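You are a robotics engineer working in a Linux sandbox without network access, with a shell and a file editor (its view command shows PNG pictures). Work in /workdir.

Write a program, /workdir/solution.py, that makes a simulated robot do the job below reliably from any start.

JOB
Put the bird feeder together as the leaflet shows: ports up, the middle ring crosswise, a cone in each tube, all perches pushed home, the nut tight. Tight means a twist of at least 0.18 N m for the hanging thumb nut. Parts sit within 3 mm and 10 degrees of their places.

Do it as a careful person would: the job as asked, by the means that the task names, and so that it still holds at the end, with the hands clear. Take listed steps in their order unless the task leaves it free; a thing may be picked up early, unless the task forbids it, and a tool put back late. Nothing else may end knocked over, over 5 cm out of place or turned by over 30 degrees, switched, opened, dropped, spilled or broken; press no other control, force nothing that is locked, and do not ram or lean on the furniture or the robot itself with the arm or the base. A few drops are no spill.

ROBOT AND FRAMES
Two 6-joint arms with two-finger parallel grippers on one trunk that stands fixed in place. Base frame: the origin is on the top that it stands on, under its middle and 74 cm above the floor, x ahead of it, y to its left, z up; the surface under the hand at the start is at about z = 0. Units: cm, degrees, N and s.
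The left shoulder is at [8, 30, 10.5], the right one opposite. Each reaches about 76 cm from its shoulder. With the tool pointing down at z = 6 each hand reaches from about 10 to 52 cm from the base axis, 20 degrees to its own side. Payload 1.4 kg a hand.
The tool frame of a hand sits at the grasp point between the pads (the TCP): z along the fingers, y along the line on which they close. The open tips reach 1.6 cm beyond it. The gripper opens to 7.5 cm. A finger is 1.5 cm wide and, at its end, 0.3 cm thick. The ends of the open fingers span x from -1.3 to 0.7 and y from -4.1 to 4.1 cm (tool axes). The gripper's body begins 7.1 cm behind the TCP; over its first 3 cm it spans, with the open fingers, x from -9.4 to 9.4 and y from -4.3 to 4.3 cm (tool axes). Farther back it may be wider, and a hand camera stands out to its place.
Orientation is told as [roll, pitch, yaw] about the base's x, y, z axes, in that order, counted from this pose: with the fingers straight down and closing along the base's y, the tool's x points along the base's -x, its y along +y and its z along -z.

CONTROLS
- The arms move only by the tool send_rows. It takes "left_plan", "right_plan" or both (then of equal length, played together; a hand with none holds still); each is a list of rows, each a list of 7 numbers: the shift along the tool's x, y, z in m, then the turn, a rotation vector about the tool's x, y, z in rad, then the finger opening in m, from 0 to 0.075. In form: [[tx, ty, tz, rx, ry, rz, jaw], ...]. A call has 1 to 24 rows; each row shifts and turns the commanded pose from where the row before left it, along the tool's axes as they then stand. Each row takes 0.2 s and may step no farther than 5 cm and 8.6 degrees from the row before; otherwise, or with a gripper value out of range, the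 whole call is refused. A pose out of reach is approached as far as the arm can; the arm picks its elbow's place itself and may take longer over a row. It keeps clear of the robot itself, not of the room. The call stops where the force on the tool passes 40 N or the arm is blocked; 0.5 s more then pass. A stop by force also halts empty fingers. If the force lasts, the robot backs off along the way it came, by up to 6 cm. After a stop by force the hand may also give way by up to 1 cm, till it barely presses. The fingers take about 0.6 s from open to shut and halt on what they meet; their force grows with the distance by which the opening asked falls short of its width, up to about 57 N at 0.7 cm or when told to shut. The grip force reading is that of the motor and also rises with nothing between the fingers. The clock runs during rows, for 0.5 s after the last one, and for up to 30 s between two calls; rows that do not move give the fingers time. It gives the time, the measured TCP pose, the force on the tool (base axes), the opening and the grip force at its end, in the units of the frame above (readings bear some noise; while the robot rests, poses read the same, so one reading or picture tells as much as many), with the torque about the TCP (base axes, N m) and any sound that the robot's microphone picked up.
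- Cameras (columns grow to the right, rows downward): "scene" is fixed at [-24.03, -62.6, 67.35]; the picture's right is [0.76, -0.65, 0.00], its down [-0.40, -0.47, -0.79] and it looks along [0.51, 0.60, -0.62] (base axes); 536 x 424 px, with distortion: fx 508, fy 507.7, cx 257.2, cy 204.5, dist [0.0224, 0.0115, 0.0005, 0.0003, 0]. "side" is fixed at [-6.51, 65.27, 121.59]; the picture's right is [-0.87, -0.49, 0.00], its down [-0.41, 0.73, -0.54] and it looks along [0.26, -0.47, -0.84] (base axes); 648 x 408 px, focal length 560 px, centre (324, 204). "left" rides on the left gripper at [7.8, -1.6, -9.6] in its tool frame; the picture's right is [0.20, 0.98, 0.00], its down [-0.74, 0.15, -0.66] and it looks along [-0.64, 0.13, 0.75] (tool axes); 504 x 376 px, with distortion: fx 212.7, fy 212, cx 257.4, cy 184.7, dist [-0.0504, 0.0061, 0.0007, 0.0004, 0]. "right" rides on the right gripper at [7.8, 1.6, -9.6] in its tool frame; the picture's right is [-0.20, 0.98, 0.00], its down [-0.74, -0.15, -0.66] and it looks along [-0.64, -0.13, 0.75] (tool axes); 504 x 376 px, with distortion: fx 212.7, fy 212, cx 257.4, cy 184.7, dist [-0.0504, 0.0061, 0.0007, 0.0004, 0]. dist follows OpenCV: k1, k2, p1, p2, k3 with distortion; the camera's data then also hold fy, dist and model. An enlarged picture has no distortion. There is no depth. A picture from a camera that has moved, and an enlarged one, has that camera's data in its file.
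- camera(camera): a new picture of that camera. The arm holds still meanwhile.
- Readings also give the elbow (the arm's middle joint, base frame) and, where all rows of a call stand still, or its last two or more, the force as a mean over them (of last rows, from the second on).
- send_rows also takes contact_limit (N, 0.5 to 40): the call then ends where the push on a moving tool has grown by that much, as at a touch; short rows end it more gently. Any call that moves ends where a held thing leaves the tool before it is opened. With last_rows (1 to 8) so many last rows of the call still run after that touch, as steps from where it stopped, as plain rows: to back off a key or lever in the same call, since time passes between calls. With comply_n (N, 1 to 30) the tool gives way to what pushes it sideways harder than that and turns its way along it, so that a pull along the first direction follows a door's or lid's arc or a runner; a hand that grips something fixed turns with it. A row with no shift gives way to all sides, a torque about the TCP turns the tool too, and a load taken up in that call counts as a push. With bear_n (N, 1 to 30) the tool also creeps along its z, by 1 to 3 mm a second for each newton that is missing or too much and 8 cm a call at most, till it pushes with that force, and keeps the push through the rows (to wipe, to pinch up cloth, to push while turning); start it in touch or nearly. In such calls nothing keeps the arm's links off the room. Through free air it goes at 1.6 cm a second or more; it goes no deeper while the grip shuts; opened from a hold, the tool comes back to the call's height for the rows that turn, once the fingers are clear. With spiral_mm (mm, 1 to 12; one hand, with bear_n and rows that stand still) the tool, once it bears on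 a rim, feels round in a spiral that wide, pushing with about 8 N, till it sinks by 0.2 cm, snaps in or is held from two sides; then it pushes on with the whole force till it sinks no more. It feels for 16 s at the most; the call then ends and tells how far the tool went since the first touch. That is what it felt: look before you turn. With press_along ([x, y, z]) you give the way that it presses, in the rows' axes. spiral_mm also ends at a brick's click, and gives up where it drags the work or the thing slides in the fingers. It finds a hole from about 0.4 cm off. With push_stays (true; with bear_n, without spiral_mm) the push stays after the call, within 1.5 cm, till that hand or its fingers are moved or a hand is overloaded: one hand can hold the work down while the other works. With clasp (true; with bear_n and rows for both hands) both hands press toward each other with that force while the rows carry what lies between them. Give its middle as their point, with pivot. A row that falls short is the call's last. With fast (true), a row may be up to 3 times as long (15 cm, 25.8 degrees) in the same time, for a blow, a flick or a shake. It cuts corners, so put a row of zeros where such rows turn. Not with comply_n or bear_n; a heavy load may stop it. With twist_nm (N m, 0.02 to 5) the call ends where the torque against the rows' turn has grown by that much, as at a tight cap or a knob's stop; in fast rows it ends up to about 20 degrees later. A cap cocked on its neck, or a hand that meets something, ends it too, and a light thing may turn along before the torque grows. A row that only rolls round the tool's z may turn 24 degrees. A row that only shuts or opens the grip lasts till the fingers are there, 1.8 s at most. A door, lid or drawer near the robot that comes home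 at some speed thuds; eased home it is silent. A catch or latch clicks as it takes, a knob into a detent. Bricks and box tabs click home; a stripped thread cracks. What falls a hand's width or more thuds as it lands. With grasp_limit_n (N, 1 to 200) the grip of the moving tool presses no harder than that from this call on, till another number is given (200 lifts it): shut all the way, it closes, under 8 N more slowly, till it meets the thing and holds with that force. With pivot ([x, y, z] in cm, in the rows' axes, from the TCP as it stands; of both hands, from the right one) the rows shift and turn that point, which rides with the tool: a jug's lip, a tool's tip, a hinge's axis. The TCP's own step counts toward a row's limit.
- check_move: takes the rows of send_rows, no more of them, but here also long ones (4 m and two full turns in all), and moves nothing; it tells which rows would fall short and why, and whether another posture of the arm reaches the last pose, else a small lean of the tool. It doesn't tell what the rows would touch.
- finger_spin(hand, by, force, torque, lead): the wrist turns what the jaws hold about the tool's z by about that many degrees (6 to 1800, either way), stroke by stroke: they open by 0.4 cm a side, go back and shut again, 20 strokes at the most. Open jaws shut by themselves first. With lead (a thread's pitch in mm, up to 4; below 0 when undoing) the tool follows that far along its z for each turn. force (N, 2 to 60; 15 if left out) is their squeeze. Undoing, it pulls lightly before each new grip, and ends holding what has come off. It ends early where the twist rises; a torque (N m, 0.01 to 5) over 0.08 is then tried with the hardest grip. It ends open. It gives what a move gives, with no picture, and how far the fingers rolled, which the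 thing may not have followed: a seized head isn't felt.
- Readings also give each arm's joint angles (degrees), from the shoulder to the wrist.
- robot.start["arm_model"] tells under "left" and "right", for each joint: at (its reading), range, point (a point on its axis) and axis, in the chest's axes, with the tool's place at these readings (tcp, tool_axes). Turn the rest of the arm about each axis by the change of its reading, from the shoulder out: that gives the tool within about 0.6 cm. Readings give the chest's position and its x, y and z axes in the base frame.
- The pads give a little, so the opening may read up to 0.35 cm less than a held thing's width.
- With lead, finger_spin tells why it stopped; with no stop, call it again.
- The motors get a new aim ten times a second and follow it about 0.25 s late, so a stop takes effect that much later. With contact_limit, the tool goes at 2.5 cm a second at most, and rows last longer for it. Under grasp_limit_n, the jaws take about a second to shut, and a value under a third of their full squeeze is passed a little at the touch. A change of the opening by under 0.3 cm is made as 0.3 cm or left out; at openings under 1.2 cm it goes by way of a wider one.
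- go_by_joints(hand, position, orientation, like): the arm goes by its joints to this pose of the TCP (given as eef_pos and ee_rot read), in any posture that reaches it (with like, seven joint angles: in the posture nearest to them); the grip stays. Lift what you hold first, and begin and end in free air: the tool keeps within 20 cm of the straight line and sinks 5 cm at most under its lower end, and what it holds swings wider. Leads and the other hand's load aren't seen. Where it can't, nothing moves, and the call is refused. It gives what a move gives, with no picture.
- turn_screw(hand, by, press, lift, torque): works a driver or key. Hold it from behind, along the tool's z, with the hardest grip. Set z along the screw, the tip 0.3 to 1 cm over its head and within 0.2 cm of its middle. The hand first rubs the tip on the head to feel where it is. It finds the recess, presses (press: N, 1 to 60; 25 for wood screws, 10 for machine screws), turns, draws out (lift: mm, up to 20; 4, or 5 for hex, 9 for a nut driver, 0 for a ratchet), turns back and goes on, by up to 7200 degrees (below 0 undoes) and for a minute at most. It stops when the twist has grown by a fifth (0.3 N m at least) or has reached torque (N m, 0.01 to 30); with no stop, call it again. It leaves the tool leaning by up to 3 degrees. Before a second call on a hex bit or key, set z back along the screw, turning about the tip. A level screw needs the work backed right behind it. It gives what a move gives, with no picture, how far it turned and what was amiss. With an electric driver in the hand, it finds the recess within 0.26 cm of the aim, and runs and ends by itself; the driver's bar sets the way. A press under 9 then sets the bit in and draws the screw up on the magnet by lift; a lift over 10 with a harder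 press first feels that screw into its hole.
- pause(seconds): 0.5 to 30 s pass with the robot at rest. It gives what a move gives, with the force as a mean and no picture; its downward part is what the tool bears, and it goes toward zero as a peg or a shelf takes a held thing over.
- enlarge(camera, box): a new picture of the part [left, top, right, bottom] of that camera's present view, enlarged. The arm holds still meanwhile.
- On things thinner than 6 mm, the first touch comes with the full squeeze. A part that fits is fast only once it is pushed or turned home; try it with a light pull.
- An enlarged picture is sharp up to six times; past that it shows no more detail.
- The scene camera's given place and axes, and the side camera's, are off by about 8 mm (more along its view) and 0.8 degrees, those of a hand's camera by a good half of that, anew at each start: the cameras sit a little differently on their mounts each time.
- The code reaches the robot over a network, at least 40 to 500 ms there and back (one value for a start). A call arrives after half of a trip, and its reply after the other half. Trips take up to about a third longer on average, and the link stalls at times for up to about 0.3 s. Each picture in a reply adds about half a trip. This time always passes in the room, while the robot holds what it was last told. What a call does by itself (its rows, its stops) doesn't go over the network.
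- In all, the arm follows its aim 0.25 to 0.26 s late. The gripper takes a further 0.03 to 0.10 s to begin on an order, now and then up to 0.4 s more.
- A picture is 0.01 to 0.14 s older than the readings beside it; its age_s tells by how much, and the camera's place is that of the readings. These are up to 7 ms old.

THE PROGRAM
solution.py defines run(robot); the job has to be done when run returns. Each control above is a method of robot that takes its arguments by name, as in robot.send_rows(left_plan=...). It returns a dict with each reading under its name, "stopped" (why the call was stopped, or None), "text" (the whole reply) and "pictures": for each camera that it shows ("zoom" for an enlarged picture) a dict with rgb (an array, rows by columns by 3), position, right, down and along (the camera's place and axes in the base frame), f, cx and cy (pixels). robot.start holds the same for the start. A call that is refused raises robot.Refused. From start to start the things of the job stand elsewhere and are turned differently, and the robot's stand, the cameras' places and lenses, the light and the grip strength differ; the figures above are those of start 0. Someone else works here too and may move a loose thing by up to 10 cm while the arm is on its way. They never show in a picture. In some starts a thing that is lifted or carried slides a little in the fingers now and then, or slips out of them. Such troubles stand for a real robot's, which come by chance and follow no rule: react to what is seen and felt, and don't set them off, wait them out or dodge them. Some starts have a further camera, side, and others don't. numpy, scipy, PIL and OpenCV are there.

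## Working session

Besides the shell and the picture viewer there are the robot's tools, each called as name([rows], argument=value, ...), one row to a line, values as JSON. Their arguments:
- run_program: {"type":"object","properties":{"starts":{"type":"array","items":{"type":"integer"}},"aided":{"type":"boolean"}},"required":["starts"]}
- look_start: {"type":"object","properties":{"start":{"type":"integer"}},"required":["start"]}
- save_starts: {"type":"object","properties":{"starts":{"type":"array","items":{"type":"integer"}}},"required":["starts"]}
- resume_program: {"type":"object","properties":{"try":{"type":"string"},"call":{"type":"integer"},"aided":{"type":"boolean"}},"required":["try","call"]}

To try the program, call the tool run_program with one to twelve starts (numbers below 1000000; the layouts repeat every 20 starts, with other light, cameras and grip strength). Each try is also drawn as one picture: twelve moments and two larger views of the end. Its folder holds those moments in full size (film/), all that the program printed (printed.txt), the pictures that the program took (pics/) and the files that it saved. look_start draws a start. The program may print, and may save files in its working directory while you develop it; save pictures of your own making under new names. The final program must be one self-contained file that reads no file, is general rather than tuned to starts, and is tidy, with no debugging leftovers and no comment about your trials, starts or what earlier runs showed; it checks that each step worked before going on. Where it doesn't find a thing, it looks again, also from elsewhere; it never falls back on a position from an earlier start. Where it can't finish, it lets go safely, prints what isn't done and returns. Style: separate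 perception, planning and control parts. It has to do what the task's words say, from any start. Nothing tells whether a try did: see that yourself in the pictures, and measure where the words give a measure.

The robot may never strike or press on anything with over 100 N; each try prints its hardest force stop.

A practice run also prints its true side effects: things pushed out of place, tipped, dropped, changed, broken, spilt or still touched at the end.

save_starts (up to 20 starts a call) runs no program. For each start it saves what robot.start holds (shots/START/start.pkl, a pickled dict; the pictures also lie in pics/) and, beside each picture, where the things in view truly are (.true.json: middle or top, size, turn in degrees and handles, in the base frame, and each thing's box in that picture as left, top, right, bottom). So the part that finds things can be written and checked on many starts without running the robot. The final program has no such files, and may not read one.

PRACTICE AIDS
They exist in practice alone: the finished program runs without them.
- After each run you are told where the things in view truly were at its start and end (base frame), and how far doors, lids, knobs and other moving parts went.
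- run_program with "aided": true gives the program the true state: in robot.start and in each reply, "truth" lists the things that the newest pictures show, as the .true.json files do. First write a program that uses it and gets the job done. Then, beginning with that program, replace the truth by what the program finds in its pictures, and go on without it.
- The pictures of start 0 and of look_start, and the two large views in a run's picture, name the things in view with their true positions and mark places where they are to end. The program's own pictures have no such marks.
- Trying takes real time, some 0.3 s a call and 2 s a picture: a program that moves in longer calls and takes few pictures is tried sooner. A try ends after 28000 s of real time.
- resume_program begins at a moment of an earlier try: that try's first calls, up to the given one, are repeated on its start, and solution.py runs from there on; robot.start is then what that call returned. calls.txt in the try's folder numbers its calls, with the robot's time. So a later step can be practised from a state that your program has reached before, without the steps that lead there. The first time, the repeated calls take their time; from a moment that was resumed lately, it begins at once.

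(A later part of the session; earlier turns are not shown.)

```bash
cd /workdir; cat src/17_parts.py src/20_camera.py
```

```text
# ======================================================================================
# The parts of the kit and the hand
# ======================================================================================

SOCKET_HEIGHT, SOCKET_MOUTH = 0.93, 4.3
PERCH_LENGTH = 6.4
ROD_TOP, BOSS_TOP, DISH_RADIUS = 24.7, 2.0, 7.08
RECESS = 0.6                            # how deep a tube sits in a ring
OPEN = 7.5


def ring_shape():
    pieces = [lathe([(2.64, 0), (2.85, 0), (2.85, 3), (2.64, 3), (2.64, 2.4), (2.2, 2.4),
                     (2.2, 0.6), (2.64, 0.6), (2.64, 0)]),
              square_bar([(0.44, 0.6), (0.79, 0.6), (0.79, 2.4), (0.44, 2.4), (0.44, 0.6)])]
    socket = np.concatenate([square_bar([(0.67, 2.7), (0.67, 4.27), (0, 4.27)]),
                             lathe([(0.42, 4.28), (0, 4.28)], 20)]) - SOCKET_HEIGHT * X
    port = lathe([(1, 2.92), (0, 2.92)], 20) * [0.47, 0.77, 1] - 2.27 * X
    return Shape(*pieces, *(transform(turn(Z, side) @ turn(Y, 90), piece)
                            for side in (0, 180) for piece in (socket, port)))


@dataclass(eq=False)
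class Kind:
    """A sort of part. Its frame has z along its axis and the origin in the middle of its foot."""
    name: str
    count: int
    shape: Shape
    width: float                        # where the fingers take it
    grip: float                         # height of the finger tips over its foot
    squeeze: float                      # N
    colour: tuple                       # least and most (hue, saturation, value)

    @property
    def height(self):
        return self.shape.faces[..., 2].max()

    @property
    def radius(self):
        return self.shape.faces[..., 1].max()

    @cached_property
    def points(self):
        return np.r_[self.shape.sample(int(2 * self.shape.areas.sum())), self.shape.marks[::12]]


GREEN = (115, 0.26, 0.05), (179, 1, 0.62)
BASE = Kind("base", 1, Shape(
    lathe([(0, 0), (6.5, 0), (DISH_RADIUS, 1.6), (6.77, 1.6), (6.27, 0.4), (2.84, 0.4),
           (2.84, BOSS_TOP), (2.5, BOSS_TOP), (2.5, 2.47), (0, 2.47)], 40),
    square_bar([(0.38, 2.47), (0.38, 20.93), (0.2, 21.72)]),
    lathe([(0.29, 20.93), (0.29, 24.56), (0.18, ROD_TOP), (0, ROD_TOP)], 16), spacing=0.2),
    0.8, 10, 20, GREEN)
RING = Kind("ring", 3, ring_shape(), 5.7, 1.55, 25, GREEN)
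CONE = Kind("cone", 3, Shape(lathe([(0.61, 0), (1.5, 0), (1.5, 0.22), (0.94, 1.1), (0.94, 2.6),
                                    (0.61, 2.6), (0.61, 0)])),
            1.9, 1.55, 20, ((42, 0.5, 0.45), (66, 1, 1)))
TUBE = Kind("tube", 3, Shape(lathe([(2.22, 0), (2.49, 0), (2.49, 3.8), (2.22, 3.8), (2.22, 0)])),
            5.0, 1.9, 15, ((0, 0, 0.3), (360, 0.4, 1)))
PERCH = Kind("perch", 6, Shape(lathe([(0, 0), (0.29, 0), (0.4, 0.11), (0.4, PERCH_LENGTH - 0.11),
                                      (0.29, PERCH_LENGTH), (0, PERCH_LENGTH)], 16)),
             0.8, 4.5, 200, ((15, 0.12, 0.5), (55, 0.65, 1)))
ROOF = Kind("roof", 1, Shape(lathe([(0.6, 1.9), (6.26, 0), (6.26, 0.12), (1.2, 1.92), (1.2, 3.5),
                                    (0.6, 3.5), (0.6, 1.9)], 40), spacing=0.4),
            2.4, 2.2, 30, ((3, 0.38, 0.2), (27, 1, 1)))
WASHER = Kind("washer", 1, Shape(lathe([(0.35, 0), (1.1, 0), (1.1, 0.8), (0.35, 0.8), (0.35, 0)]),
                                 spacing=0.12),
              2.2, 0.15, 15, ((0, 0, 0), (360, 0.4, 0.33)))
NUT = Kind("nut", 1, Shape(lathe([(0.33, 0), (0.62, 0), (0.62, 0.4), (1.31, 0.4), (1.31, 1.6),
                                  (0.33, 1.6), (0.33, 0)]), spacing=0.15),
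           2.7, 0.55, 25, ((33, 0.45, 0.15), (85, 1, 1)))
LOOSE_KINDS = (RING, CONE, TUBE, PERCH, ROOF, WASHER, NUT)


@dataclass(eq=False)
class Part:
    kind: Kind
    pose: np.ndarray                    # in the room, or in the frame of its carrier
    carrier: object = None              # the arm or the part that it rides on

    @property
    def place(self):
        return self.pose if self.carrier is None else self.carrier.place @ self.pose

    @property
    def middle(self):
        return transform(self.place, self.kind.height / 2 * Z)

    @property
    def points(self):
        return transform(self.place, self.kind.points)

    def rides_on(self, thing):
        return self is thing or self.carrier is thing or (
            isinstance(self.carrier, Part) and self.carrier.rides_on(thing))


TRAY_FLOOR, TRAY_RIM = 0.4, 1.0


class Scene:
    """What is known of the room."""

    def __init__(self, base):
        self.base = base
        self.parts = [base]
        self.trays = []                 # the corners of each, anticlockwise
        self.fixtures = np.zeros((0, 3))    # points on whatever else stands about

    def inside_trays(self, points):
        """How far each point is inside a tray's outline."""
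        depth = np.full(len(points), -99.0)
        for corners in self.trays:
            inward = unit(np.roll(corners, -1, 0) - corners)[:, ::-1] * [-1, 1]
            depth = np.maximum(depth, (points[:, :2] @ inward.T - np.sum(corners * inward, 1)).min(1))
        return depth

    def level(self, points):
        return TRAY_FLOOR * (self.inside_trays(points) > 0)

    def points_of(self, thing):
        """Points on the thing, if it is a part, and on all that rides on it."""
        return np.concatenate([np.zeros((0, 3))] + [p.points for p in self.parts if p.rides_on(thing)])


FINGER = blocks([(-9.4, 0.7, 0.53, 2.39, -6.1), (-9.4, 0.7, 0.45, 2.39, -4.9),
                 (-5.1, 0.7, 0.33, 1.66, -3.1), (-3.01, 0.7, 0.18, 0.8, -0.96),
                 (-0.52, 0.7, 0.0, 0.34, 1.6)])
FINGERS = {1: Shape(FINGER, spacing=0.15), -1: Shape(FINGER[:, ::-1] * [1, -1, 1], spacing=0.15)}
PALM = Shape(blocks([(-4.4, -4.4, 0, 0, -20), (-7.3, -1.5, -2.9, 2.9, -20), (-9.4, 0.7, -4.3, 4.3, -9),
                     (-9.4, 0.7, -4.3, 4.3, -6.2), (-4.4, -4.4, 0, 0, -6.2)]))


def hand_shapes(tool, opening):
    """The (shape, pose) that make up a hand."""
    return [(finger, tool @ shift(side * opening / 2 * Y)) for side, finger in FINGERS.items()] + [
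        (PALM, tool)]


# ======================================================================================
# Perception: pictures and the calibration of the arms
# ======================================================================================

def doubt(shifts, degrees):
    """How far a pose may be off, along and about three axes."""
    return np.r_[np.ones(3) * shifts, np.radians(np.ones(3) * degrees)]


CAMERA_DOUBT = doubt(0.7, 0.4)
VIEW_DOUBT = doubt(0.07, 0.15)


class View:
    """A picture with its lens and the pose of its camera (x right, y down, z ahead)."""

    def __init__(self, picture):
        self.rgb = np.ascontiguousarray(picture["rgb"], np.uint8)
        self.size = np.array(self.rgb.shape[1::-1])
        self.focal = np.array([picture["f"], picture.get("fy", picture["f"])], float)
        self.centre = np.array([picture["cx"], picture["cy"]], float) - 0.5
        self.lens = np.array(picture.get("dist", np.zeros(5)), float)
        axes = orthonormal([picture["right"], picture["down"], picture["along"]])
        self.pose = make_pose(axes, picture["position"])
        self.hand = self.q = None       # the arm that carries the camera, and its joint readings
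        self.blinds = []                # (shape, pose) of the fingers when it was taken
        self._ridges = {}

    @property
    def eye(self):
        return self.pose[:3, 3]

    def project(self, points):
        local = (np.asarray(points) - self.eye) @ self.pose[:3, :3]
        depth = np.maximum(local[..., 2], 1e-3)
        x, y = np.clip(local[..., 0] / depth, -3, 3), np.clip(local[..., 1] / depth, -3, 3)
        k1, k2, p1, p2, k3 = self.lens
        r2 = x * x + y * y
        radial = 1 + r2 * (k1 + r2 * (k2 + r2 * k3))
        bent = [x * radial + 2 * p1 * x * y + p2 * (r2 + 2 * x * x),
                y * radial + 2 * p2 * x * y + p1 * (r2 + 2 * y * y)]
        return np.stack(bent, -1) * self.focal + self.centre

    def local_rays(self, pixels):
        bent = (np.reshape(pixels, (-1, 1, 2)) - self.centre) / self.focal
        flat = cv2.undistortPointsIter(bent, np.eye(3), self.lens, None, None, (3, 30, 1e-9))
        return unit(np.c_[flat[:, 0], np.ones(len(flat))])

    def on_level(self, pixels, height):
        """Where the pixels' rays meet the level plane at that height."""
        rays = self.local_rays(pixels) @ self.pose[:3, :3].T
        return self.eye + rays * ((height - self.eye[2]) / np.minimum(rays[:, 2:], -1e-3))

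    def shows(self, pixels, border=0):
        return np.all((pixels >= border) & (pixels <= self.size - 1 - border), axis=-1)

    @cached_property
    def hsv(self):
        return cv2.cvtColor(cv2.GaussianBlur(np.float32(self.rgb / 255), (0, 0), 1), cv2.COLOR_RGB2HSV)

    @cached_property
    def free(self):
        """1 for each pixel that the camera's own fingers leave free, else 0."""
        free = np.ones(self.rgb.shape[:2], np.float32)
        for shape, pose in self.blinds[:2]:
            for corners in self.project(transform(pose, shape.faces)):
                cv2.fillConvexPoly(free, np.int32(corners), 0)
        return cv2.erode(free, np.ones((5, 5)))

    @cached_property
    def edges(self):
        """Each pixel's colour gradient, as its size times (cos, sin) of twice its direction."""
        smooth = cv2.GaussianBlur(np.float32(self.rgb + 8.0) ** 0.7, (0, 0), 1.0)
        smooth = smooth @ np.float32([[0.6, 0.6, 0.6], [1.4, -1.4, 0], [0.8, 0.8, -1.6]]).T
        right, down = cv2.Scharr(smooth, -1, 1, 0), cv2.Scharr(smooth, -1, 0, 1)
        doubled = np.dstack([np.sum(right ** 2 - down ** 2, 2), 2 * np.sum(right * down, 2)])
        return doubled / np.sqrt(norm(doubled, axis=2, keepdims=True) + 1e-6)

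    @cached_property
    def grain(self):
        """The strength of edges that are mere noise."""
        return max(2.5 * np.percentile(norm(self.edges[::3, ::3], axis=2), 20), 5)

    def ridges(self, width):
        """The crests of the edges, of strength 1 at most, fading off over so many pixels."""
        width = max(1, round(width))
        if width not in self._ridges:
            size = norm(self.edges, axis=2)
            angle = np.arctan2(self.edges[..., 1], self.edges[..., 0]) / 2
            slopes = [np.int16(size * along) for along in (np.cos(angle), np.sin(angle))]
            crest = cv2.Canny(*slopes, 1.5 * self.grain, 2.5 * self.grain, L2gradient=True) > 0
            crest[0, 0] = True
            gap, nearest = cv2.distanceTransformWithLabels(np.uint8(~crest), cv2.DIST_L2, 3,
                                                           labelType=cv2.DIST_LABEL_PIXEL)
            crests = self.edges[crest] / (size[crest, None] + 0.5 * self.grain)
            fading = np.exp(-0.25 * (gap[..., None] / width) ** 2)
            self._ridges[width] = np.float32(crests[nearest - 1] * fading)
        return self._ridges[width]


def find_features(view):
    """Rays (camera axes) and descriptors of the picture's features."""
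    grey = cv2.cvtColor(view.rgb, cv2.COLOR_RGB2GRAY)
    points, descriptors = cv2.SIFT_create(1200, contrastThreshold=0.02).detectAndCompute(grey, None)
    if len(points) < 2:
        return np.zeros((0, 3)), np.zeros((0, 128))
    rays = view.local_rays(np.array([point.pt for point in points]) - 0.25)
    return rays, np.sqrt(descriptors / descriptors.sum(1, keepdims=True))


def match_features(first, second):
    """Pairs of rays that see the same spot of the room from two places."""
    if min(len(first[0]), len(second[0])) < 20:
        return None
    likeness = first[1] @ second[1].T
    best = likeness.argmax(1)
    gaps = np.sqrt(np.maximum(2 - 2 * np.partition(likeness, -2, axis=1)[:, -2:], 0))
    sure = (gaps[:, 1] < 0.8 * gaps[:, 0]) & (likeness.argmax(0)[best] == np.arange(len(best)))
    sure &= norm(first[0] - second[0][best], axis=1) > 0.015       # not riding with the camera
    a, b = first[0][sure], second[0][best[sure]]
    if len(a) < 14:
        return None
    _, fits = cv2.findEssentialMat(a[:, :2] / a[:, 2:], b[:, :2] / b[:, 2:], np.eye(3),
                                   cv2.RANSAC, 0.999, 0.006, 300)
    if fits is None or fits.sum() < 12:
        return None
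    return a[fits[:, 0] > 0], b[fits[:, 0] > 0]


def epipolar_system(pose_a, pose_b, rays_a, rays_b, scale):
    """Normal equations in two cameras' steps that bring matched rays to meet, and their misses."""
    a, b = rays_a @ pose_a[:3, :3].T, rays_b @ pose_b[:3, :3].T
    baseline = pose_b[:3, 3] - pose_a[:3, 3]
    across_a, across_b = np.cross(baseline, a), np.cross(baseline, b)
    size = np.sqrt(np.sum(across_a ** 2 + across_b ** 2, 1, keepdims=True))
    miss = np.sum(across_a * b, 1, keepdims=True) / size
    by_shift = np.cross(a, b) - miss / size * (np.cross(a, across_a) + np.cross(b, across_b))
    weight = 1 / np.hypot(2 * scale, 2 * miss)
    rows = np.c_[-by_shift, np.cross(across_b, a), by_shift, np.cross(b, across_a)] * weight / size
    return rows.T @ rows, rows.T @ (miss * weight)[:, 0], miss[:, 0]


def match_views(views):
    """(first view, second view, matched rays) for all pairs of views that overlap."""
    features = [find_features(view) for view in views]
    pairs = [(i, j, match_features(features[i], features[j]))
             for i, j in itertools.combinations(range(len(views)), 2)]
    return [(i, j, rays) for i, j, rays in pairs if rays is not None]


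def calibrate_arms(arms, views, pairs):
    """Finds what the readings of each arm are off by, such that all the hands' views agree.

    Returns, for each arm, the joints' offsets, the camera's pose on the tool and the shift of the
    arm's foot; None if the pictures don't tell.
    """
    if len(pairs) < len(views):
        return None
    arm_doubt = np.r_[np.radians([2, 1, 1, 4, 4, 4]), CAMERA_DOUBT, [1.5, 1.5, 0.4]]
    play = np.radians([0.1, 0.05, 0.05, 0.05, 0.1, 0.1])
    stiffness = np.r_[np.tile(arm_doubt, len(arms)), np.tile(play, len(views))] ** -2
    values = np.zeros(len(stiffness))
    by_arm, by_view = values[:15 * len(arms)].reshape(-1, 15), values[15 * len(arms):].reshape(-1, 6)
    for scale in np.r_[np.geomspace(0.05, 0.0015, 12), [0.0015] * 12]:
        poses, chain_rule = [], np.zeros((len(views), 6, len(values)))
        for i, view in enumerate(views):
            k = [arm.name for arm in arms].index(view.hand)
            chain, mount = arms[k].motors, nudged(arms[k].camera, by_arm[k, 6:12])
            q = view.q + by_arm[k, :6] + chain.sag(view.q) + by_view[i]
            pose, by_joint = chain.jacobian(q, mount)
            poses.append(shift(by_arm[k, 12:]) @ pose)
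            by_mount = np.kron(np.eye(2), pose[:3, :3] @ mount[:3, :3].T)
            chain_rule[i, :, 15 * k:15 * k + 15] = np.c_[by_joint, by_mount, np.eye(6, 3)]
            chain_rule[i, :, 15 * len(arms) + 6 * i:][:, :6] = by_joint
        curvature, slope, misses = np.zeros((6 * len(views),) * 2), np.zeros(6 * len(views)), []
        for i, j, rays in pairs:
            block, pull, miss = epipolar_system(poses[i], poses[j], *rays, scale)
            places = np.r_[6 * i:6 * i + 6, 6 * j:6 * j + 6]
            curvature[np.ix_(places, places)] += block
            slope[places] += pull
            misses.append(miss)
        chain_rule = chain_rule.reshape(-1, len(values))
        values -= np.linalg.solve(chain_rule.T @ curvature @ chain_rule + np.diag(stiffness),
                                  chain_rule.T @ slope + stiffness * values)
    print("cal", len(pairs), np.degrees(np.median(np.abs(np.concatenate(misses)))).round(3), np.degrees(by_view.std(0)), *[f"\n   {np.degrees(v[:6])} {v[6:9]} {np.degrees(v[9:12])} {v[12:]}" for v in by_arm])  # DEV
    if np.median(np.abs(np.concatenate(misses))) > 0.003:
        return None
    return [(v[:6], nudged(arm.camera, v[6:12]), v[12:]) for arm, v in zip(arms, by_arm)]


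def triangulate(views, pairs):
    """The spots of the room where matched rays meet at a fair angle."""
    spots = []
    for i, j, rays in pairs:
        a, b = rays[0] @ views[i].pose[:3, :3].T, rays[1] @ views[j].pose[:3, :3].T
        baseline, normal = views[j].eye - views[i].eye, np.cross(a, b)
        depth = np.sum(np.cross(baseline, b) * normal, 1) / np.sum(normal ** 2, 1)
        good = (norm(normal, axis=1) > 0.2) & (depth > 12) & (np.abs(unit(normal) @ baseline) < 0.3)
        spots.append((views[i].eye + a * depth[:, None])[good])
    return np.concatenate(spots)
```

```bash
cd /workdir; cat src/30_fit.py src/40_find.py src/50_space.py src/60_arm.py
```

```text
# ======================================================================================
# Perception: fitting shapes to the edges in pictures
# ======================================================================================

@dataclass(eq=False)
class Guess:
    """Where a shape is thought to be. Its doubt counts along the given axes."""
    shape: Shape
    pose: np.ndarray
    doubt: np.ndarray
    axes: np.ndarray = field(default_factory=lambda: np.eye(3))
    support: float = 0.0                # the share of its edges that the pictures show


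def unhidden(points, view, blinds):
    """Which points are in the picture with none of the (shape, pose) in front of them."""
    seen = view.shows(view.project(points), 2) & ((points - view.eye) @ view.pose[:3, 2] > 1)
    for shape, pose in blinds:
        back = inverse(pose)
        seen[seen] = ~shape.hides(transform(back, points[seen]), transform(back, view.eye))
    return seen


def visible_marks(shape, pose, view, others=(), most=400):
    marks = shape.outline(transform(inverse(pose), view.eye))
    marks = marks[view.shows(view.project(transform(pose, shape.marks[marks])))]
    marks = np.random.default_rng(0).permutation(marks)[:most]
    blinds = [*view.blinds, *others, (shape, pose)]
    return marks[unhidden(transform(pose, shape.marks[marks]), view, blinds)]


def project_marks(shape, pose, marks, view):
    """Their places, their pixels, the edges' normals there, and the pixels along these per cm."""
    points, tangents = transform(pose, shape.marks[marks]), shape.tangents[marks] @ pose[:3, :3].T
    pixels = view.project(points)
    normals = unit(view.project(points + 0.01 * tangents) - pixels)[:, ::-1] * [1, -1]
    across = unit(np.cross(points - view.eye, tangents))
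    gain = np.sum((view.project(points + 0.01 * across) - pixels) * normals, 1) / 0.01
    return points, pixels, normals, across * gain[:, None]


def read_pixels(image, pixels):
    return cv2.remap(image, pixels.astype(np.float32), None, cv2.INTER_LINEAR)


def edge_strength(edges, pixels, normals):
    """For rows of pixels, each row with one normal: how strong an edge runs across it."""
    doubled = np.c_[normals[:, 0] ** 2 - normals[:, 1] ** 2, 2 * normals[:, 0] * normals[:, 1]]
    return np.einsum("nkd,nd->nk", read_pixels(edges, pixels), doubled)


def nearest_edges(view, pixels, normals, reach):
    """How many pixels along each normal the likeliest edge lies, and how sure that is."""
    span = np.ceil(min(2.5 * reach.max(), 40)) + 1
    steps = np.arange(-span, span + 1)
    line = edge_strength(view.edges, pixels[:, None] + steps[:, None] * normals[:, None], normals)
    before, here, after = line[:, :-2], line[:, 1:-1], line[:, 2:]
    peak = (here >= before) & (here > after) & (here > view.grain)
    offsets = steps[1:-1] + (after - before) / np.where(peak, 4 * here - 2 * before - 2 * after, 1e9)
    sureness = np.where(peak, 1 - view.grain / np.maximum(here, view.grain), 0)
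    sureness *= np.exp(-0.5 * (offsets / reach[:, None]) ** 2)
    best = np.arange(len(pixels)), sureness.argmax(1)
    return offsets[best], sureness[best]


def fit(guesses, views, reach=0.15, view_doubt=VIEW_DOUBT):
    """Moves the guesses till their edges lie on those in the views, from about reach cm off."""
    bodies = [*guesses, *views]
    starts = [body.pose for body in bodies]
    axes = [np.kron(np.eye(2), guess.axes) for guess in guesses] + [np.eye(6)] * len(views)
    stiffness = np.concatenate([guess.doubt for guess in guesses] + [view_doubt] * len(views)) ** -2
    steps = np.zeros((len(bodies), 6))
    pairs = list(itertools.product(enumerate(guesses), enumerate(views, len(guesses))))
    for lap, slack in enumerate(np.r_[np.geomspace(reach, 0.02, 9), 0.02, 0.02, 0.02]):
        if lap % 6 == 0:
            marks = [visible_marks(guess.shape, guess.pose, view,
                                   [(other.shape, other.pose) for other in guesses if other is not guess])
                     for (_, guess), (_, view) in pairs]
        curvature, slope = np.diag(stiffness), -stiffness * steps.ravel()
        found, sought = np.zeros((2, len(guesses)))
        for ((i, guess), (j, view)), chosen in zip(pairs, marks):
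            if len(chosen) < 3:
                continue
            points, pixels, normals, gains = project_marks(guess.shape, guess.pose, chosen, view)
            spread = np.hypot(slack * norm(gains, axis=1), 0.9)
            offsets, sureness = nearest_edges(view, pixels, normals, spread)
            rows = np.zeros((len(chosen), *steps.shape))
            rows[:, i] = np.c_[gains, np.cross(points - guess.pose[:3, 3], gains)] @ axes[i]
            rows[:, j] = -np.c_[gains, np.cross(points - view.eye, gains)]
            rows = rows.reshape(len(chosen), -1)
            weighted = rows.T * sureness / spread ** 2 * min(1, 60 / len(chosen))
            curvature, slope = curvature + weighted @ rows, slope + weighted @ offsets
            found[i], sought[i] = found[i] + sureness.sum(), sought[i] + len(chosen)
        steps += np.linalg.solve(curvature, slope).reshape(steps.shape)
        for body, start, frame, step in zip(bodies, starts, axes, steps):
            body.pose = nudged(start, frame @ step)
    for guess, share in zip(guesses, found / np.maximum(sought, 20)):
        guess.support = share
    DEV.fit(guesses, views, marks)  # DEV
    for view, start in zip(views, starts[len(guesses):]):
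        view.pose = start


def scan(shape, pose, views, offsets, blur, most=150):
    """How well the shape's edges meet those in the views when it is shifted by each offset."""
    total, count = np.zeros(len(offsets)), 0
    for view in views:
        marks = visible_marks(shape, pose, view, most=most)
        if len(marks) > 2:
            points, _, normals, gains = project_marks(shape, pose, marks, view)
            ridges = view.ridges(blur * np.median(norm(gains, axis=1)))
            strength = edge_strength(ridges, view.project(points[:, None] + offsets), normals)
            total, count = total + np.sum(np.maximum(strength, 0) ** 2, 0), count + len(marks)
    return total / max(count, 20)


def lattice(first, second, radius, step):
    """Offsets on a square grid along two directions."""
    ticks = np.arange(-int(radius / step), int(radius / step) + 1) * step
    return (ticks[:, None, None] * first + ticks[:, None] * second).reshape(-1, 3)


# ======================================================================================
# Perception: finding the things
# ======================================================================================

CELL = 0.25
TABLE = np.dstack([*np.mgrid[0:66:CELL, -85:85:CELL], np.zeros((264, 680))])


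def coloured(view, colour):
    """1 for each pixel of that colour, else 0."""
    return np.float32(cv2.inRange(view.hsv, *map(np.float32, colour)) > 0)


def colour_map(views, colour, height):
    """For each cell of the table, the share of the views that show the colour at that height."""
    cells, votes, weights = TABLE + height * Z, 0, 0
    for view in views:
        pixels, rays = view.project(cells), view.eye - cells
        weight = read_pixels(view.free, pixels) * (-rays @ view.pose[:3, 2] > 1)
        weight *= np.maximum(rays[..., 2], 0) / norm(rays, axis=2) ** 3 * view.focal[0] ** 2
        votes, weights = votes + weight * read_pixels(coloured(view, colour), pixels), weights + weight
    return np.float32(votes / (weights + 2))


def spot_dish(views):
    """Roughly where the base stands, by its wide green dish; None if no view shows it."""
    window = round(1.4 * DISH_RADIUS / CELL)
    share = cv2.blur(colour_map(views, BASE.colour, 1.2), (window, window))
    share[(TABLE[..., 0] < 12) | (TABLE[..., 0] > 52) | (np.abs(TABLE[..., 1]) > 45)] = 0
    print("dish", share.max())  # DEV
    return TABLE.reshape(-1, 3)[share.argmax()] if share.max() > 0.45 else None


# ======================================================================================
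# Planning: free space and paths
# ======================================================================================

def balls(points, radius):
    return np.c_[np.reshape(points, (-1, 3)), np.full(np.size(points) // 3, radius)]


FINGER_BALLS = balls(np.r_[FINGERS[1].marks[::5], FINGERS[1].sample(30)], 0.15)
HAND_BALLS = np.r_[
    balls(np.linspace((-8.9, -3.8, -6.7), (-8.9, 3.8, -6.7), 13), 0.5),
    balls(list(itertools.product((-7.9, -4.4, -0.9), (-2.8, 0, 2.8), [-8.0])), 1.8),
    balls(np.linspace((-4.4, 0, -11), (-4.4, 0, -18), 3), 3.4),
    balls([(-8, 0, -10.5)], 1.8)]


class Body:
    """An arm in one posture, as balls."""

    def __init__(self, arm, q, opening):
        self.tool, (foot, shoulder, elbow, wrist, cross, _), axes = arm.chain.links(q)
        camera = arm.mount[:3, 3]
        finger = FINGER_BALLS + [0, opening / 2, 0, 0]
        self.hand = np.r_[finger, finger * [1, -1, 1, 1], HAND_BALLS, balls(camera, 1.6),
                          balls(np.linspace((-1, 0, -11.7), camera, 6), 0.7)]
        self.hand[:, :3] = transform(self.tool, self.hand[:, :3])
        motor = cross + 0.5 * ((cross - wrist) @ axes[4]) * axes[4]
        self.hand = np.r_[self.hand, balls([motor, wrist], 4.4)]
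        self.upper = np.r_[balls([foot - 2 * Z, shoulder], 5.8),
                           balls(np.linspace(shoulder, elbow, 10), 4.0)]
        self.fore = np.r_[balls(elbow, 6.0), balls(np.linspace(elbow + 3 * Z, wrist, 8)[:-1], 4.4)]
        self.all = np.r_[self.hand, self.fore, self.upper]


def gap_between(first, second):
    return (cdist(first[:, :3], second[:, :3]) - first[:, 3:] - second[:, 3]).min()


TRUNK_BALLS = np.r_[balls(np.linspace((0, 0, 8), (0, 0, 60), 20), 3), balls((0, 0, 2), 6.5)]
LEVERS = np.array([45, 45, 40, 28, 22, 13])     # about how far a joint moves the hand, per radian
FAR = 5.0


class Space:
    """The room that one arm has, with the other arm and all things where they are now."""

    def __init__(self, arm, scene, without=(), partner=True):
        self.arm, self.scene = arm, scene
        things = [part for part in scene.parts
                  if not any(part.rides_on(thing) for thing in (arm, *without))]
        self.things = cKDTree(np.concatenate([scene.fixtures] + [part.points for part in things]))
        other = arm.partner
        self.robot = np.r_[TRUNK_BALLS, Body(other, other.q, other.width).all] if partner else TRUNK_BALLS
        self.load = transform(inverse(arm.place), scene.points_of(arm))

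    def gap(self, spheres):
        """How far the balls are from all things, up to FAR."""
        return self.things.query(spheres[:, :3], distance_upper_bound=2 * FAR + 1)[0] - spheres[:, 3]

    def clearance(self, q, opening=None):
        body = Body(self.arm, q, self.arm.width if opening is None else opening)
        hand = np.r_[body.hand, balls(transform(body.tool, self.load[::3]), 0.1)]
        moving = np.r_[hand, body.fore]
        floor = moving[:, 2] - moving[:, 3] - self.scene.level(moving) + 0.3
        return min(FAR, floor.min(), self.gap(np.r_[moving, body.upper[5:]]).min(),
                   gap_between(hand, body.upper), gap_between(moving[::-1][::2], self.robot) - 1)

    def passable(self, start, goal, needs):
        """Whether the way by the joints keeps the clearance that needs(q) asks for."""
        way, gone = max(norm((goal - start) * LEVERS), 1e-6), 0
        while gone < way:
            q = start + (goal - start) * gone / way
            spare = self.clearance(q) - needs(q)
            if spare < 0:
                return False
            gone += 0.6 + 0.8 * spare
        return self.clearance(goal) >= needs(goal)

    def route(self, start, goal, margin=1.8):
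        """Joint waypoints of a free way to the goal, or None. Grows a tree from either end."""
        ends = [(q, self.clearance(q) - 0.3) for q in (start, goal)]

        def needs(q):
            return min(margin, *(gap + 0.1 * norm((q - end) * LEVERS) for end, gap in ends))

        if self.passable(start, goal, needs):
            return [goal]
        chain, chance = self.arm.chain, np.random.default_rng(0)
        trees = [[[start]], [[goal]]]
        for attempt in range(600):
            spot = start + (goal - start) * chance.random()
            spot += chance.normal(size=6) * chance.uniform(2, 8 + attempt / 15) / LEVERS
            spot, met = np.clip(spot, chain.low + 0.05, chain.high - 0.05), []
            if self.clearance(spot) < needs(spot):
                continue
            for tree in trees:
                branch = min(tree, key=lambda way: norm((way[-1] - spot) * LEVERS))
                if self.passable(branch[-1], spot, needs):
                    tree.append(branch + [spot])
                    met.append(branch)
            if len(met) == 2:
                return self.shortened(met[0] + [spot] + met[1][::-1], needs)
        return None

    def shortened(self, way, needs):
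        if len(way) == 1:
            return []
        last = next(k for k in range(len(way) - 1, 0, -1)
                    if k == 1 or self.passable(way[0], way[k], needs))
        return [way[last]] + self.shortened(way[last:], needs)

    def comfort(self, tool, opening=None, clearance=0.0):
        """From 0 to 1, how far a pose is from joint limits and from touching; 0 if it won't do."""
        q = self.arm.chain.reach(tool)
        if q is None:
            return 0
        room = self.clearance(q, opening) - clearance
        ease = min(self.arm.chain.margin(q), np.degrees(q[2]) - 25)
        return 0 if room < 0 else min(0.4 + 0.5 * room, 1) * np.clip(0.3 + ease / 25, 0.1, 1)


SIGHT = np.array([1.8, 0, 3.0])         # the camera has a free view through this point of the tool


def viewpoints(arm, target, distances, tilts, rolls=(0,)):
    """Poses of the hand from which its camera sees the target."""
    eye = arm.camera[:3, 3]
    for azimuth, distance, tilt, roll in itertools.product(range(0, 360, 15), distances, tilts, rolls):
        yield hand_pose(target, azimuth, tilt) @ turn(X, roll) @ shift(-eye - distance * unit(SIGHT - eye))


# ======================================================================================
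# Control: one arm
# ======================================================================================

MAX_ROWS = 24


def eased(count):
    """Fractions of a move that start and end gently."""
    t = np.arange(1, count + 1) / count
    return t if count < 4 else 0.5 * t + 0.25 * (1 - np.cos(np.pi * t))


class Arm:
    """Moves one arm in true poses, by way of what its motors have to read for them."""

    def __init__(self, robot, name):
        start = robot.start
        self.robot, self.name = robot, name
        self.motors = Chain(start["arm_model"][name], start["chest position"])
        self.chain = Chain(start["arm_model"][name], start["chest position"])
        self.offsets = np.zeros(6)
        self.partner = None
        self.read(start)
        self.aim = self.told            # the commanded pose, as the motors tell poses
        self.jaw = OPEN
        self.mount = inverse(self.told) @ View(start["pictures"][name]).pose
        self.camera = self.mount

    def read(self, reply):
        angles = Rotation.from_euler("xyz", reply[self.name + "_ee_rot"], degrees=True)
        self.told = make_pose(angles.as_matrix(), reply[self.name + "_eef_pos"]) @ FINGERS_DOWN
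        self.q_told = np.radians(reply[self.name + "_joint angles"])[JOINTS]
        self.q_told = self.joints_for(self.told)
        self.width = reply[self.name + "_gripper_width"]
        self.force = np.array(reply.get(self.name + "_mean force", reply[self.name + "_force"]))
        self.torque = np.array(reply[self.name + "_wrist_torque"])

    def joints_for(self, told):
        q = self.motors.solve(told, self.q_told)
        return self.q_told if q is None else q

    def true_joints(self, q_told):
        return q_told + self.offsets + self.motors.sag(q_told)

    def told_for(self, q):
        return self.motors.forward(q - self.offsets - self.motors.sag(q - self.offsets))

    @property
    def q(self):
        return self.true_joints(self.q_told)

    @property
    def q_aim(self):
        return self.true_joints(self.joints_for(self.aim))

    @property
    def place(self):
        return self.chain.forward(self.q)

    def adopt(self, offsets, camera, foot):
        self.offsets, self.camera = offsets, camera
        self.chain.low, self.chain.high = self.motors.low + offsets, self.motors.high + offsets
        self.chain.move(shift(foot))

    def look(self, point=None, zoom=1):
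        """A picture of the hand's camera, enlarged round a point if one is given."""
        if point is None:
            reply = self.robot.camera(camera=self.name)
            view = View(reply["pictures"][self.name])
        else:
            whole = View(self.robot.start["pictures"][self.name])
            whole.pose = self.place @ self.camera
            half = whole.size / zoom / 2
            middle = np.clip(whole.project(point), half, whole.size - half)
            box = [int(round(edge)) for edge in (*(middle - half), *(middle + half))]
            reply = self.robot.enlarge(camera=self.name, box=box)
            view = View(reply["pictures"]["zoom"])
        view.q = self.joints_for(view.pose @ inverse(self.mount))
        view.hand, view.width = self.name, self.width
        self.locate(view)
        DEV.view(self, view, reply)  # DEV
        return view

    def locate(self, view):
        view.tool = self.chain.forward(self.true_joints(view.q))
        view.pose = view.tool @ self.camera
        view.blinds = hand_shapes(view.tool, view.width)

    def row_to(self, told):
        """The row that takes the commanded pose there."""
        step = inverse(self.aim) @ told
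        self.aim = told
        return [*map(float, step[:3, 3] / 100), *map(float, rotation_vector(step[:3, :3])),
                float(self.jaw) / 100]

    def send(self, rows, **options):
        """Plays the rows; returns why they were stopped, or None."""
        for first in range(0, len(rows), MAX_ROWS):
            plan = {self.name + "_plan": rows[first:first + MAX_ROWS]}
            reply = self.robot.send_rows(**plan, **options)
            self.read(reply)
            self.partner.read(reply)
            DEV.move(self, plan, options, reply)  # DEV
            if reply["stopped"]:
                self.aim = self.told
                return reply["stopped"]
        return None

    def follow(self, path, rest=0, **options):
        """Passes through true joint angles, one to a row, and rests for some rows."""
        rows = []
        for q in path:
            start = self.aim
            step = difference(self.told_for(q), start)
            pieces = int(max(norm(step[:3]) / 4.8, norm(step[3:]) / np.radians(8.3))) + 1
            rows += [self.row_to(nudged(start, step * (k + 1) / pieces)) for k in range(pieces)]
        return self.send(rows + self.still(rest), **options)

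    def still(self, rows):
        return [[0.0] * 6 + [float(self.jaw) / 100]] * rows

    def sweep(self, waypoints, speed=18, rest=0):
        """Goes by the joints through the waypoints, at about that many cm a second."""
        path, q = [], self.q_aim
        for goal in waypoints:
            way = np.abs((goal - q) * [40, 40, 35, 30, 25, 25]).max()
            path += [q + (goal - q) * t for t in eased(int(way / (0.2 * speed)) + 1)]
            q = goal
        return self.follow(path, rest)

    def line_path(self, goal, speed):
        q = self.q_aim
        start = self.chain.forward(q)
        step, path = difference(goal, start), []
        for t in eased(int(max(norm(step[:3]), 20 * norm(step[3:])) / (0.2 * speed)) + 1):
            solved = self.chain.solve(nudged(start, step * t), q)
            q = q if solved is None else solved
            path.append(q)
        return path

    def line(self, goal, speed=8, rest=0, **options):
        """Goes straight to a pose, at about that many cm a second."""
        return self.follow(self.line_path(goal, speed), rest, **options)

    def set_jaw(self, opening, rest=1, **options):
        self.jaw = min(OPEN, opening)
        return self.send(self.still(rest), **options)
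```

```bash
cd /workdir; cat dev/build.sh dev/devlog.py dev/offline.py dev/pics.py dev/e10.py dev/t13.py
```

```text
#!/bin/bash
# build.sh [experiment.py]: development build with logging
cd /workdir; cat src/*.py dev/devlog.py $@ > solution.py; python3 -m py_compile solution.py; date

import pickle as _pk, time as _time
class _Dev:
    def __init__(s): s.views=[]; s.moves=[]; s.tag=''; s.truth=None; s.calls=0; s.t0=_time.time(); s.reply=None; s.fits=[]; s.notes=[]
    def view(s,arm,view,reply):
        s.calls+=1; view.h=arm.name; view.tag=s.tag; view.call=s.calls; view.truth=reply.get('truth'); view.other=(arm.partner.place,arm.partner.width); view.q_other=arm.partner.q_told
        view.index=len(s.views); s.views.append(view)
    def move(s,arm,plan,options,reply):
        s.calls+=1; s.truth=reply.get('truth'); s.reply=reply
        s.moves.append(dict(call=s.calls,h=arm.name,tag=s.tag,opt=options,aim=arm.aim,told=arm.told,q=arm.q,q_aim=arm.q_aim,pose=arm.place,d={k:v for k,v in reply.items() if k!='pictures'}))
        extra=[l for l in reply['text'].split('\n') if not l.startswith(('left_','right_','chest','time_s','left joints allow','right joints allow','stops so far'))]
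        if extra: print('   [%d]'%s.calls,arm.name,' | '.join(extra)[:200])
    def fit(s,guesses,views,marks):
        rec=dict(tag=s.tag,call=s.calls,poses=[g.pose for g in guesses],support=[g.support for g in guesses],views=[])
        for j,v in enumerate(views):
            px=[];su=[]
            for i,g in enumerate(guesses):
                m=marks[i*len(views)+j]
                if len(m)>2:
                    _,p,n,ga=project_marks(g.shape,g.pose,m,v); px.append(p); su.append(nearest_edges(v,p,n,np.hypot(.02*norm(ga,axis=1),.9))[1])
            rec['views'].append((getattr(v,'index',None),v.pose,np.concatenate(px).astype(np.float32) if px else np.zeros((0,2)),np.concatenate(su).astype(np.float16) if px else np.zeros(0)))
        s.fits.append(rec)
    def save(s,job=None):
        V=[{k:v for k,v in w.__dict__.items() if k not in('blinds','lab','edges','grain','hsv','free') and not k.startswith('_')} for w in s.views]
        arms=[dict(name=a.name,offsets=a.offsets,camera=a.camera,mount=a.mount,chain=a.chain.__dict__,motors=a.motors.__dict__) for a in getattr(s,'arms',[])]
        _pk.dump(dict(views=V,moves=s.moves,arms=arms,fits=s.fits,notes=s.notes),open('log.pkl','wb')); print('real',round(_time.time()-s.t0),'cpu',round(_time.process_time()),'calls',s.calls,'pics',len(V))
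DEV=_Dev()
np.set_printoptions(precision=2,suppress=True,linewidth=200)
import glob,pickle,sys,time
def load(upto='99'):
    g={'__name__':'sol'}
    import types
    m=types.ModuleType('sol'); sys.modules['sol']=m
    for f in sorted(glob.glob('/workdir/src/*.py')):
        if f.split('/')[-1][:2]<=upto: exec(compile(open(f).read(),f,'exec'),m.__dict__)
    exec(compile(open('/workdir/dev/devlog.py').read(),'devlog','exec'),m.__dict__)
    return {k:v for k,v in m.__dict__.items() if not k.startswith('__')}
globals().update(load())
np.set_printoptions(precision=2,suppress=True,linewidth=200)
class Obj: pass
def load_run(run):
    L=pickle.load(open(run+'/log.pkl','rb')); V=[]
    for d in L['views']:
        v=View.__new__(View); v.__dict__.update(d); v.blinds=[]; v._ridges={}; V.append(v)
    L['views']=V; A={}
    for d in L['arms']:
        a=Obj(); a.__dict__.update(d)
        for k in('chain','motors'): c=Chain.__new__(Chain); c.__dict__.update(d[k]); setattr(a,k,c)
        A[a.name]=a
    L['arms']=A
    return L
def sheet(ims,cols,out='/workdir/dev/m.png',labels=None,flip=True):
    h=max(i.shape[0] for i in ims); w=max(i.shape[1] for i in ims); W=np.zeros((h*((len(ims)+cols-1)//cols),w*cols,3),np.uint8)
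    for k,i in enumerate(ims):
        W[h*(k//cols):h*(k//cols)+i.shape[0],w*(k%cols):w*(k%cols)+i.shape[1]]=i[::-1,::-1] if flip else i
        if labels: cv2.putText(W,str(labels[k]),(w*(k%cols)+3,h*(k//cols)+13),0,.45,(255,0,0),1,cv2.LINE_AA)
    cv2.imwrite(out,W[...,::-1])

def overlay(view,px,su,scale=1,crop=None):
    im=view.rgb; o=np.zeros(2)
    if crop and len(px):
        c=(px.min(0)+px.max(0))/2; half=max((px.max(0)-px.min(0)).max()/2*1.15,20); o=c-half; scale=crop/(2*half)
        im=cv2.warpAffine(im,np.array([[scale,0,-o[0]*scale],[0,scale,-o[1]*scale]]),(crop,crop),flags=cv2.INTER_CUBIC)
    else: im=cv2.warpAffine(im,np.array([[scale,0,0],[0,scale,0.]]),(int(im.shape[1]*scale),int(im.shape[0]*scale)),flags=cv2.INTER_LINEAR)
    for p,s in zip((px-o)*scale,su): cv2.circle(im,tuple(int(x) for x in p*16),12,(255,255,255) if s>.4 else (255,0,0),-1,cv2.LINE_AA,4)
    return im
def fit_images(rec,V,**k): return [overlay(V[i],px,su,**k) for i,_,px,su in rec['views']]
def rectify(v,T,a,b,ra,rb,o=np.zeros(3),s=50):
    A,B=np.meshgrid(np.arange(ra[0],ra[1],1/s),np.arange(rb[0],rb[1],1/s))
    im=read_pixels(v.rgb,v.project(transform(T,o+A[...,None]*a+B[...,None]*b))); im=np.uint8(255*(im/255.)**.6)
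    for k in range(int(np.ceil(ra[0])),int(ra[1])+1):
        for m in range(int(np.ceil(rb[0])),int(rb[1])+1): cv2.circle(im,(int((k-ra[0])*s),int((m-rb[0])*s)),1,(255,0,0) if k and m else (0,255,0),-1)
        cv2.putText(im,str(k),(int((k-ra[0])*s),10),0,.35,(255,0,0),1)
    for m in range(int(np.ceil(rb[0])),int(rb[1])+1): cv2.putText(im,str(m),(0,int((m-rb[0])*s)),0,.35,(255,0,0),1)
    return im
"pics.py run tag[,tag]|i,j,k|a-b [cols] [scale]: contact sheet (upright)"
from offline import *
V=load_run(glob.glob(f'/workdir/runs/{sys.argv[1]}*')[0])['views']; sel=sys.argv[2].split(','); sc=float(sys.argv[4]) if len(sys.argv)>4 else 1
def want(v):
    for s in sel:
        if s==v.tag or s==str(v.index): return True
        if '-' in s and s[0].isdigit() and int(s.split('-')[0])<=v.index<=int(s.split('-')[1]): return True
W=[v for v in V if want(v)]
sheet([cv2.resize(v.rgb,None,fx=sc,fy=sc,interpolation=cv2.INTER_AREA) for v in W],int(sys.argv[3]) if len(sys.argv)>3 else 3,labels=[f'{v.index} {v.h[0]} {v.tag} c{v.call}' for v in W])
def run(robot):
    L,R=Arm(robot,'left'),Arm(robot,'right'); L.partner,R.partner=R,L; DEV.arms=[L,R]
    V=[View(p) for n,p in robot.start['pictures'].items() if n in('scene','side')]+[L.look(),R.look()]
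    dish=spot_dish(V); print(dish)
    scene=Scene(Part(BASE,shift(dish)))
    scene.fixtures=np.r_[dish+[23,0,15]+lattice(Y,Z,24,2),np.array([35,0,3.5])+lattice(X/3,Y,70,2)]
    chance=np.random.default_rng(0); plans=[]
    for arm in (L,R):
        side=np.sign(arm.chain.points[0,1]); space=Space(arm,scene,partner=False); plan=[]
        sights=[(dish+[x,side*y,1],(25,30),(-20,-5,10,25)) for x,y in ((13,30),(13,42),(3,42),(-7,42),(-7,30),(3,30),(13,18),(3,18),(-7,18),(-5,3),(10,5),(0,0))]
        sights+=[(dish+[0,0,z],(27,31),(45,55,65)) for z in (10,20,25)]
        if side<0: sights=sights[::-1]
        for target,dist,tilts in sights:
            poses=list(viewpoints(arm,target,dist,tilts,(-20,0,20)))
            for k in chance.permutation(len(poses)):
                if space.comfort(poses[k],clearance=3.5)>.6: plan.append(arm.chain.reach(poses[k])); break
            else: print('no pose',arm.name,target)
        plans.append(plan)
    print('planned',_time.process_time()); DEV.tag='survey'
    for pair in itertools.zip_longest(*plans):
        for arm,q in zip((L,R),pair):
            if q is None: continue
            space=Space(arm,scene)
            way=space.route(arm.q_aim,q,3.5) if space.clearance(q)>3 else None
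            if way is None: print('no way',arm.name); continue
            arm.sweep(way,speed=24,rest=2); arm.look()
    DEV.tag='finger'
    for arm in (L,R): arm.look(transform(arm.place,[0,0,-1]),2)
    DEV.notes=[robot.start['truth'],dish]
    DEV.save()
from offline import *
import os,copy
def setup(s):
    Lg=load_run(f'/workdir/runs/012_start{s}'); r=Obj(); r.start=pickle.load(open(f'/workdir/shots/{s}/start.pkl','rb')); A={h:Arm(r,h) for h in('left','right')}
    for v in Lg['views']: v.hand=v.h
    V=[v for v in Lg['views'] if v.tag!='finger']; f=f'/workdir/runs/012_start{s}/pairs.pkl'
    if not os.path.exists(f): t=time.time(); pickle.dump(match_views(V),open(f,'wb')); print('match',time.time()-t)
    return Lg,A,V,pickle.load(open(f,'rb'))
if __name__=='__main__':
  for s in sys.argv[1:]:
    Lg,A,V,pairs=setup(s); c=calibrate_arms(list(A.values()),V,pairs)
    for a,x in zip(A.values(),c): a.adopt(*x)
    for v in Lg['views']: A[v.h].locate(v)
    P=triangulate(V,pairs); T=P[(np.abs(P[:,2])<2)&(P[:,0]>0)&(P[:,0]<60)&(np.abs(P[:,1])<70)]; w=np.ones(len(T))
    for k in range(20): M=np.c_[T[:,:2]-[30,0],np.ones(len(T))]; x=np.linalg.lstsq(M*w[:,None],T[:,2]*w,rcond=None)[0]; w=1/np.hypot(M@x-T[:,2],.1)
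    print(s,'table',len(T),np.degrees(x[:2]),x[2].round(2),'mad',np.median(np.abs(M@x-T[:,2])).round(2))
    F=Shape(*(transform(p,sh.faces) for sh,p in hand_shapes(np.eye(4),7.49)[:2]),spacing=.15)
    for h,a in A.items():
        W=[]
        for v in Lg['views'][-10:]:
            if v.h==h: u=copy.copy(v); u.pose=a.camera; u.blinds=[]; W.append(u)
        g=Guess(F,np.eye(4),doubt(.5,2)); fit([g],W,.3,doubt(.001,.001)); print('   finger',h,g.pose[:3,3],np.degrees(rotation_vector(g.pose[:3,:3])),g.support.round(2))
```

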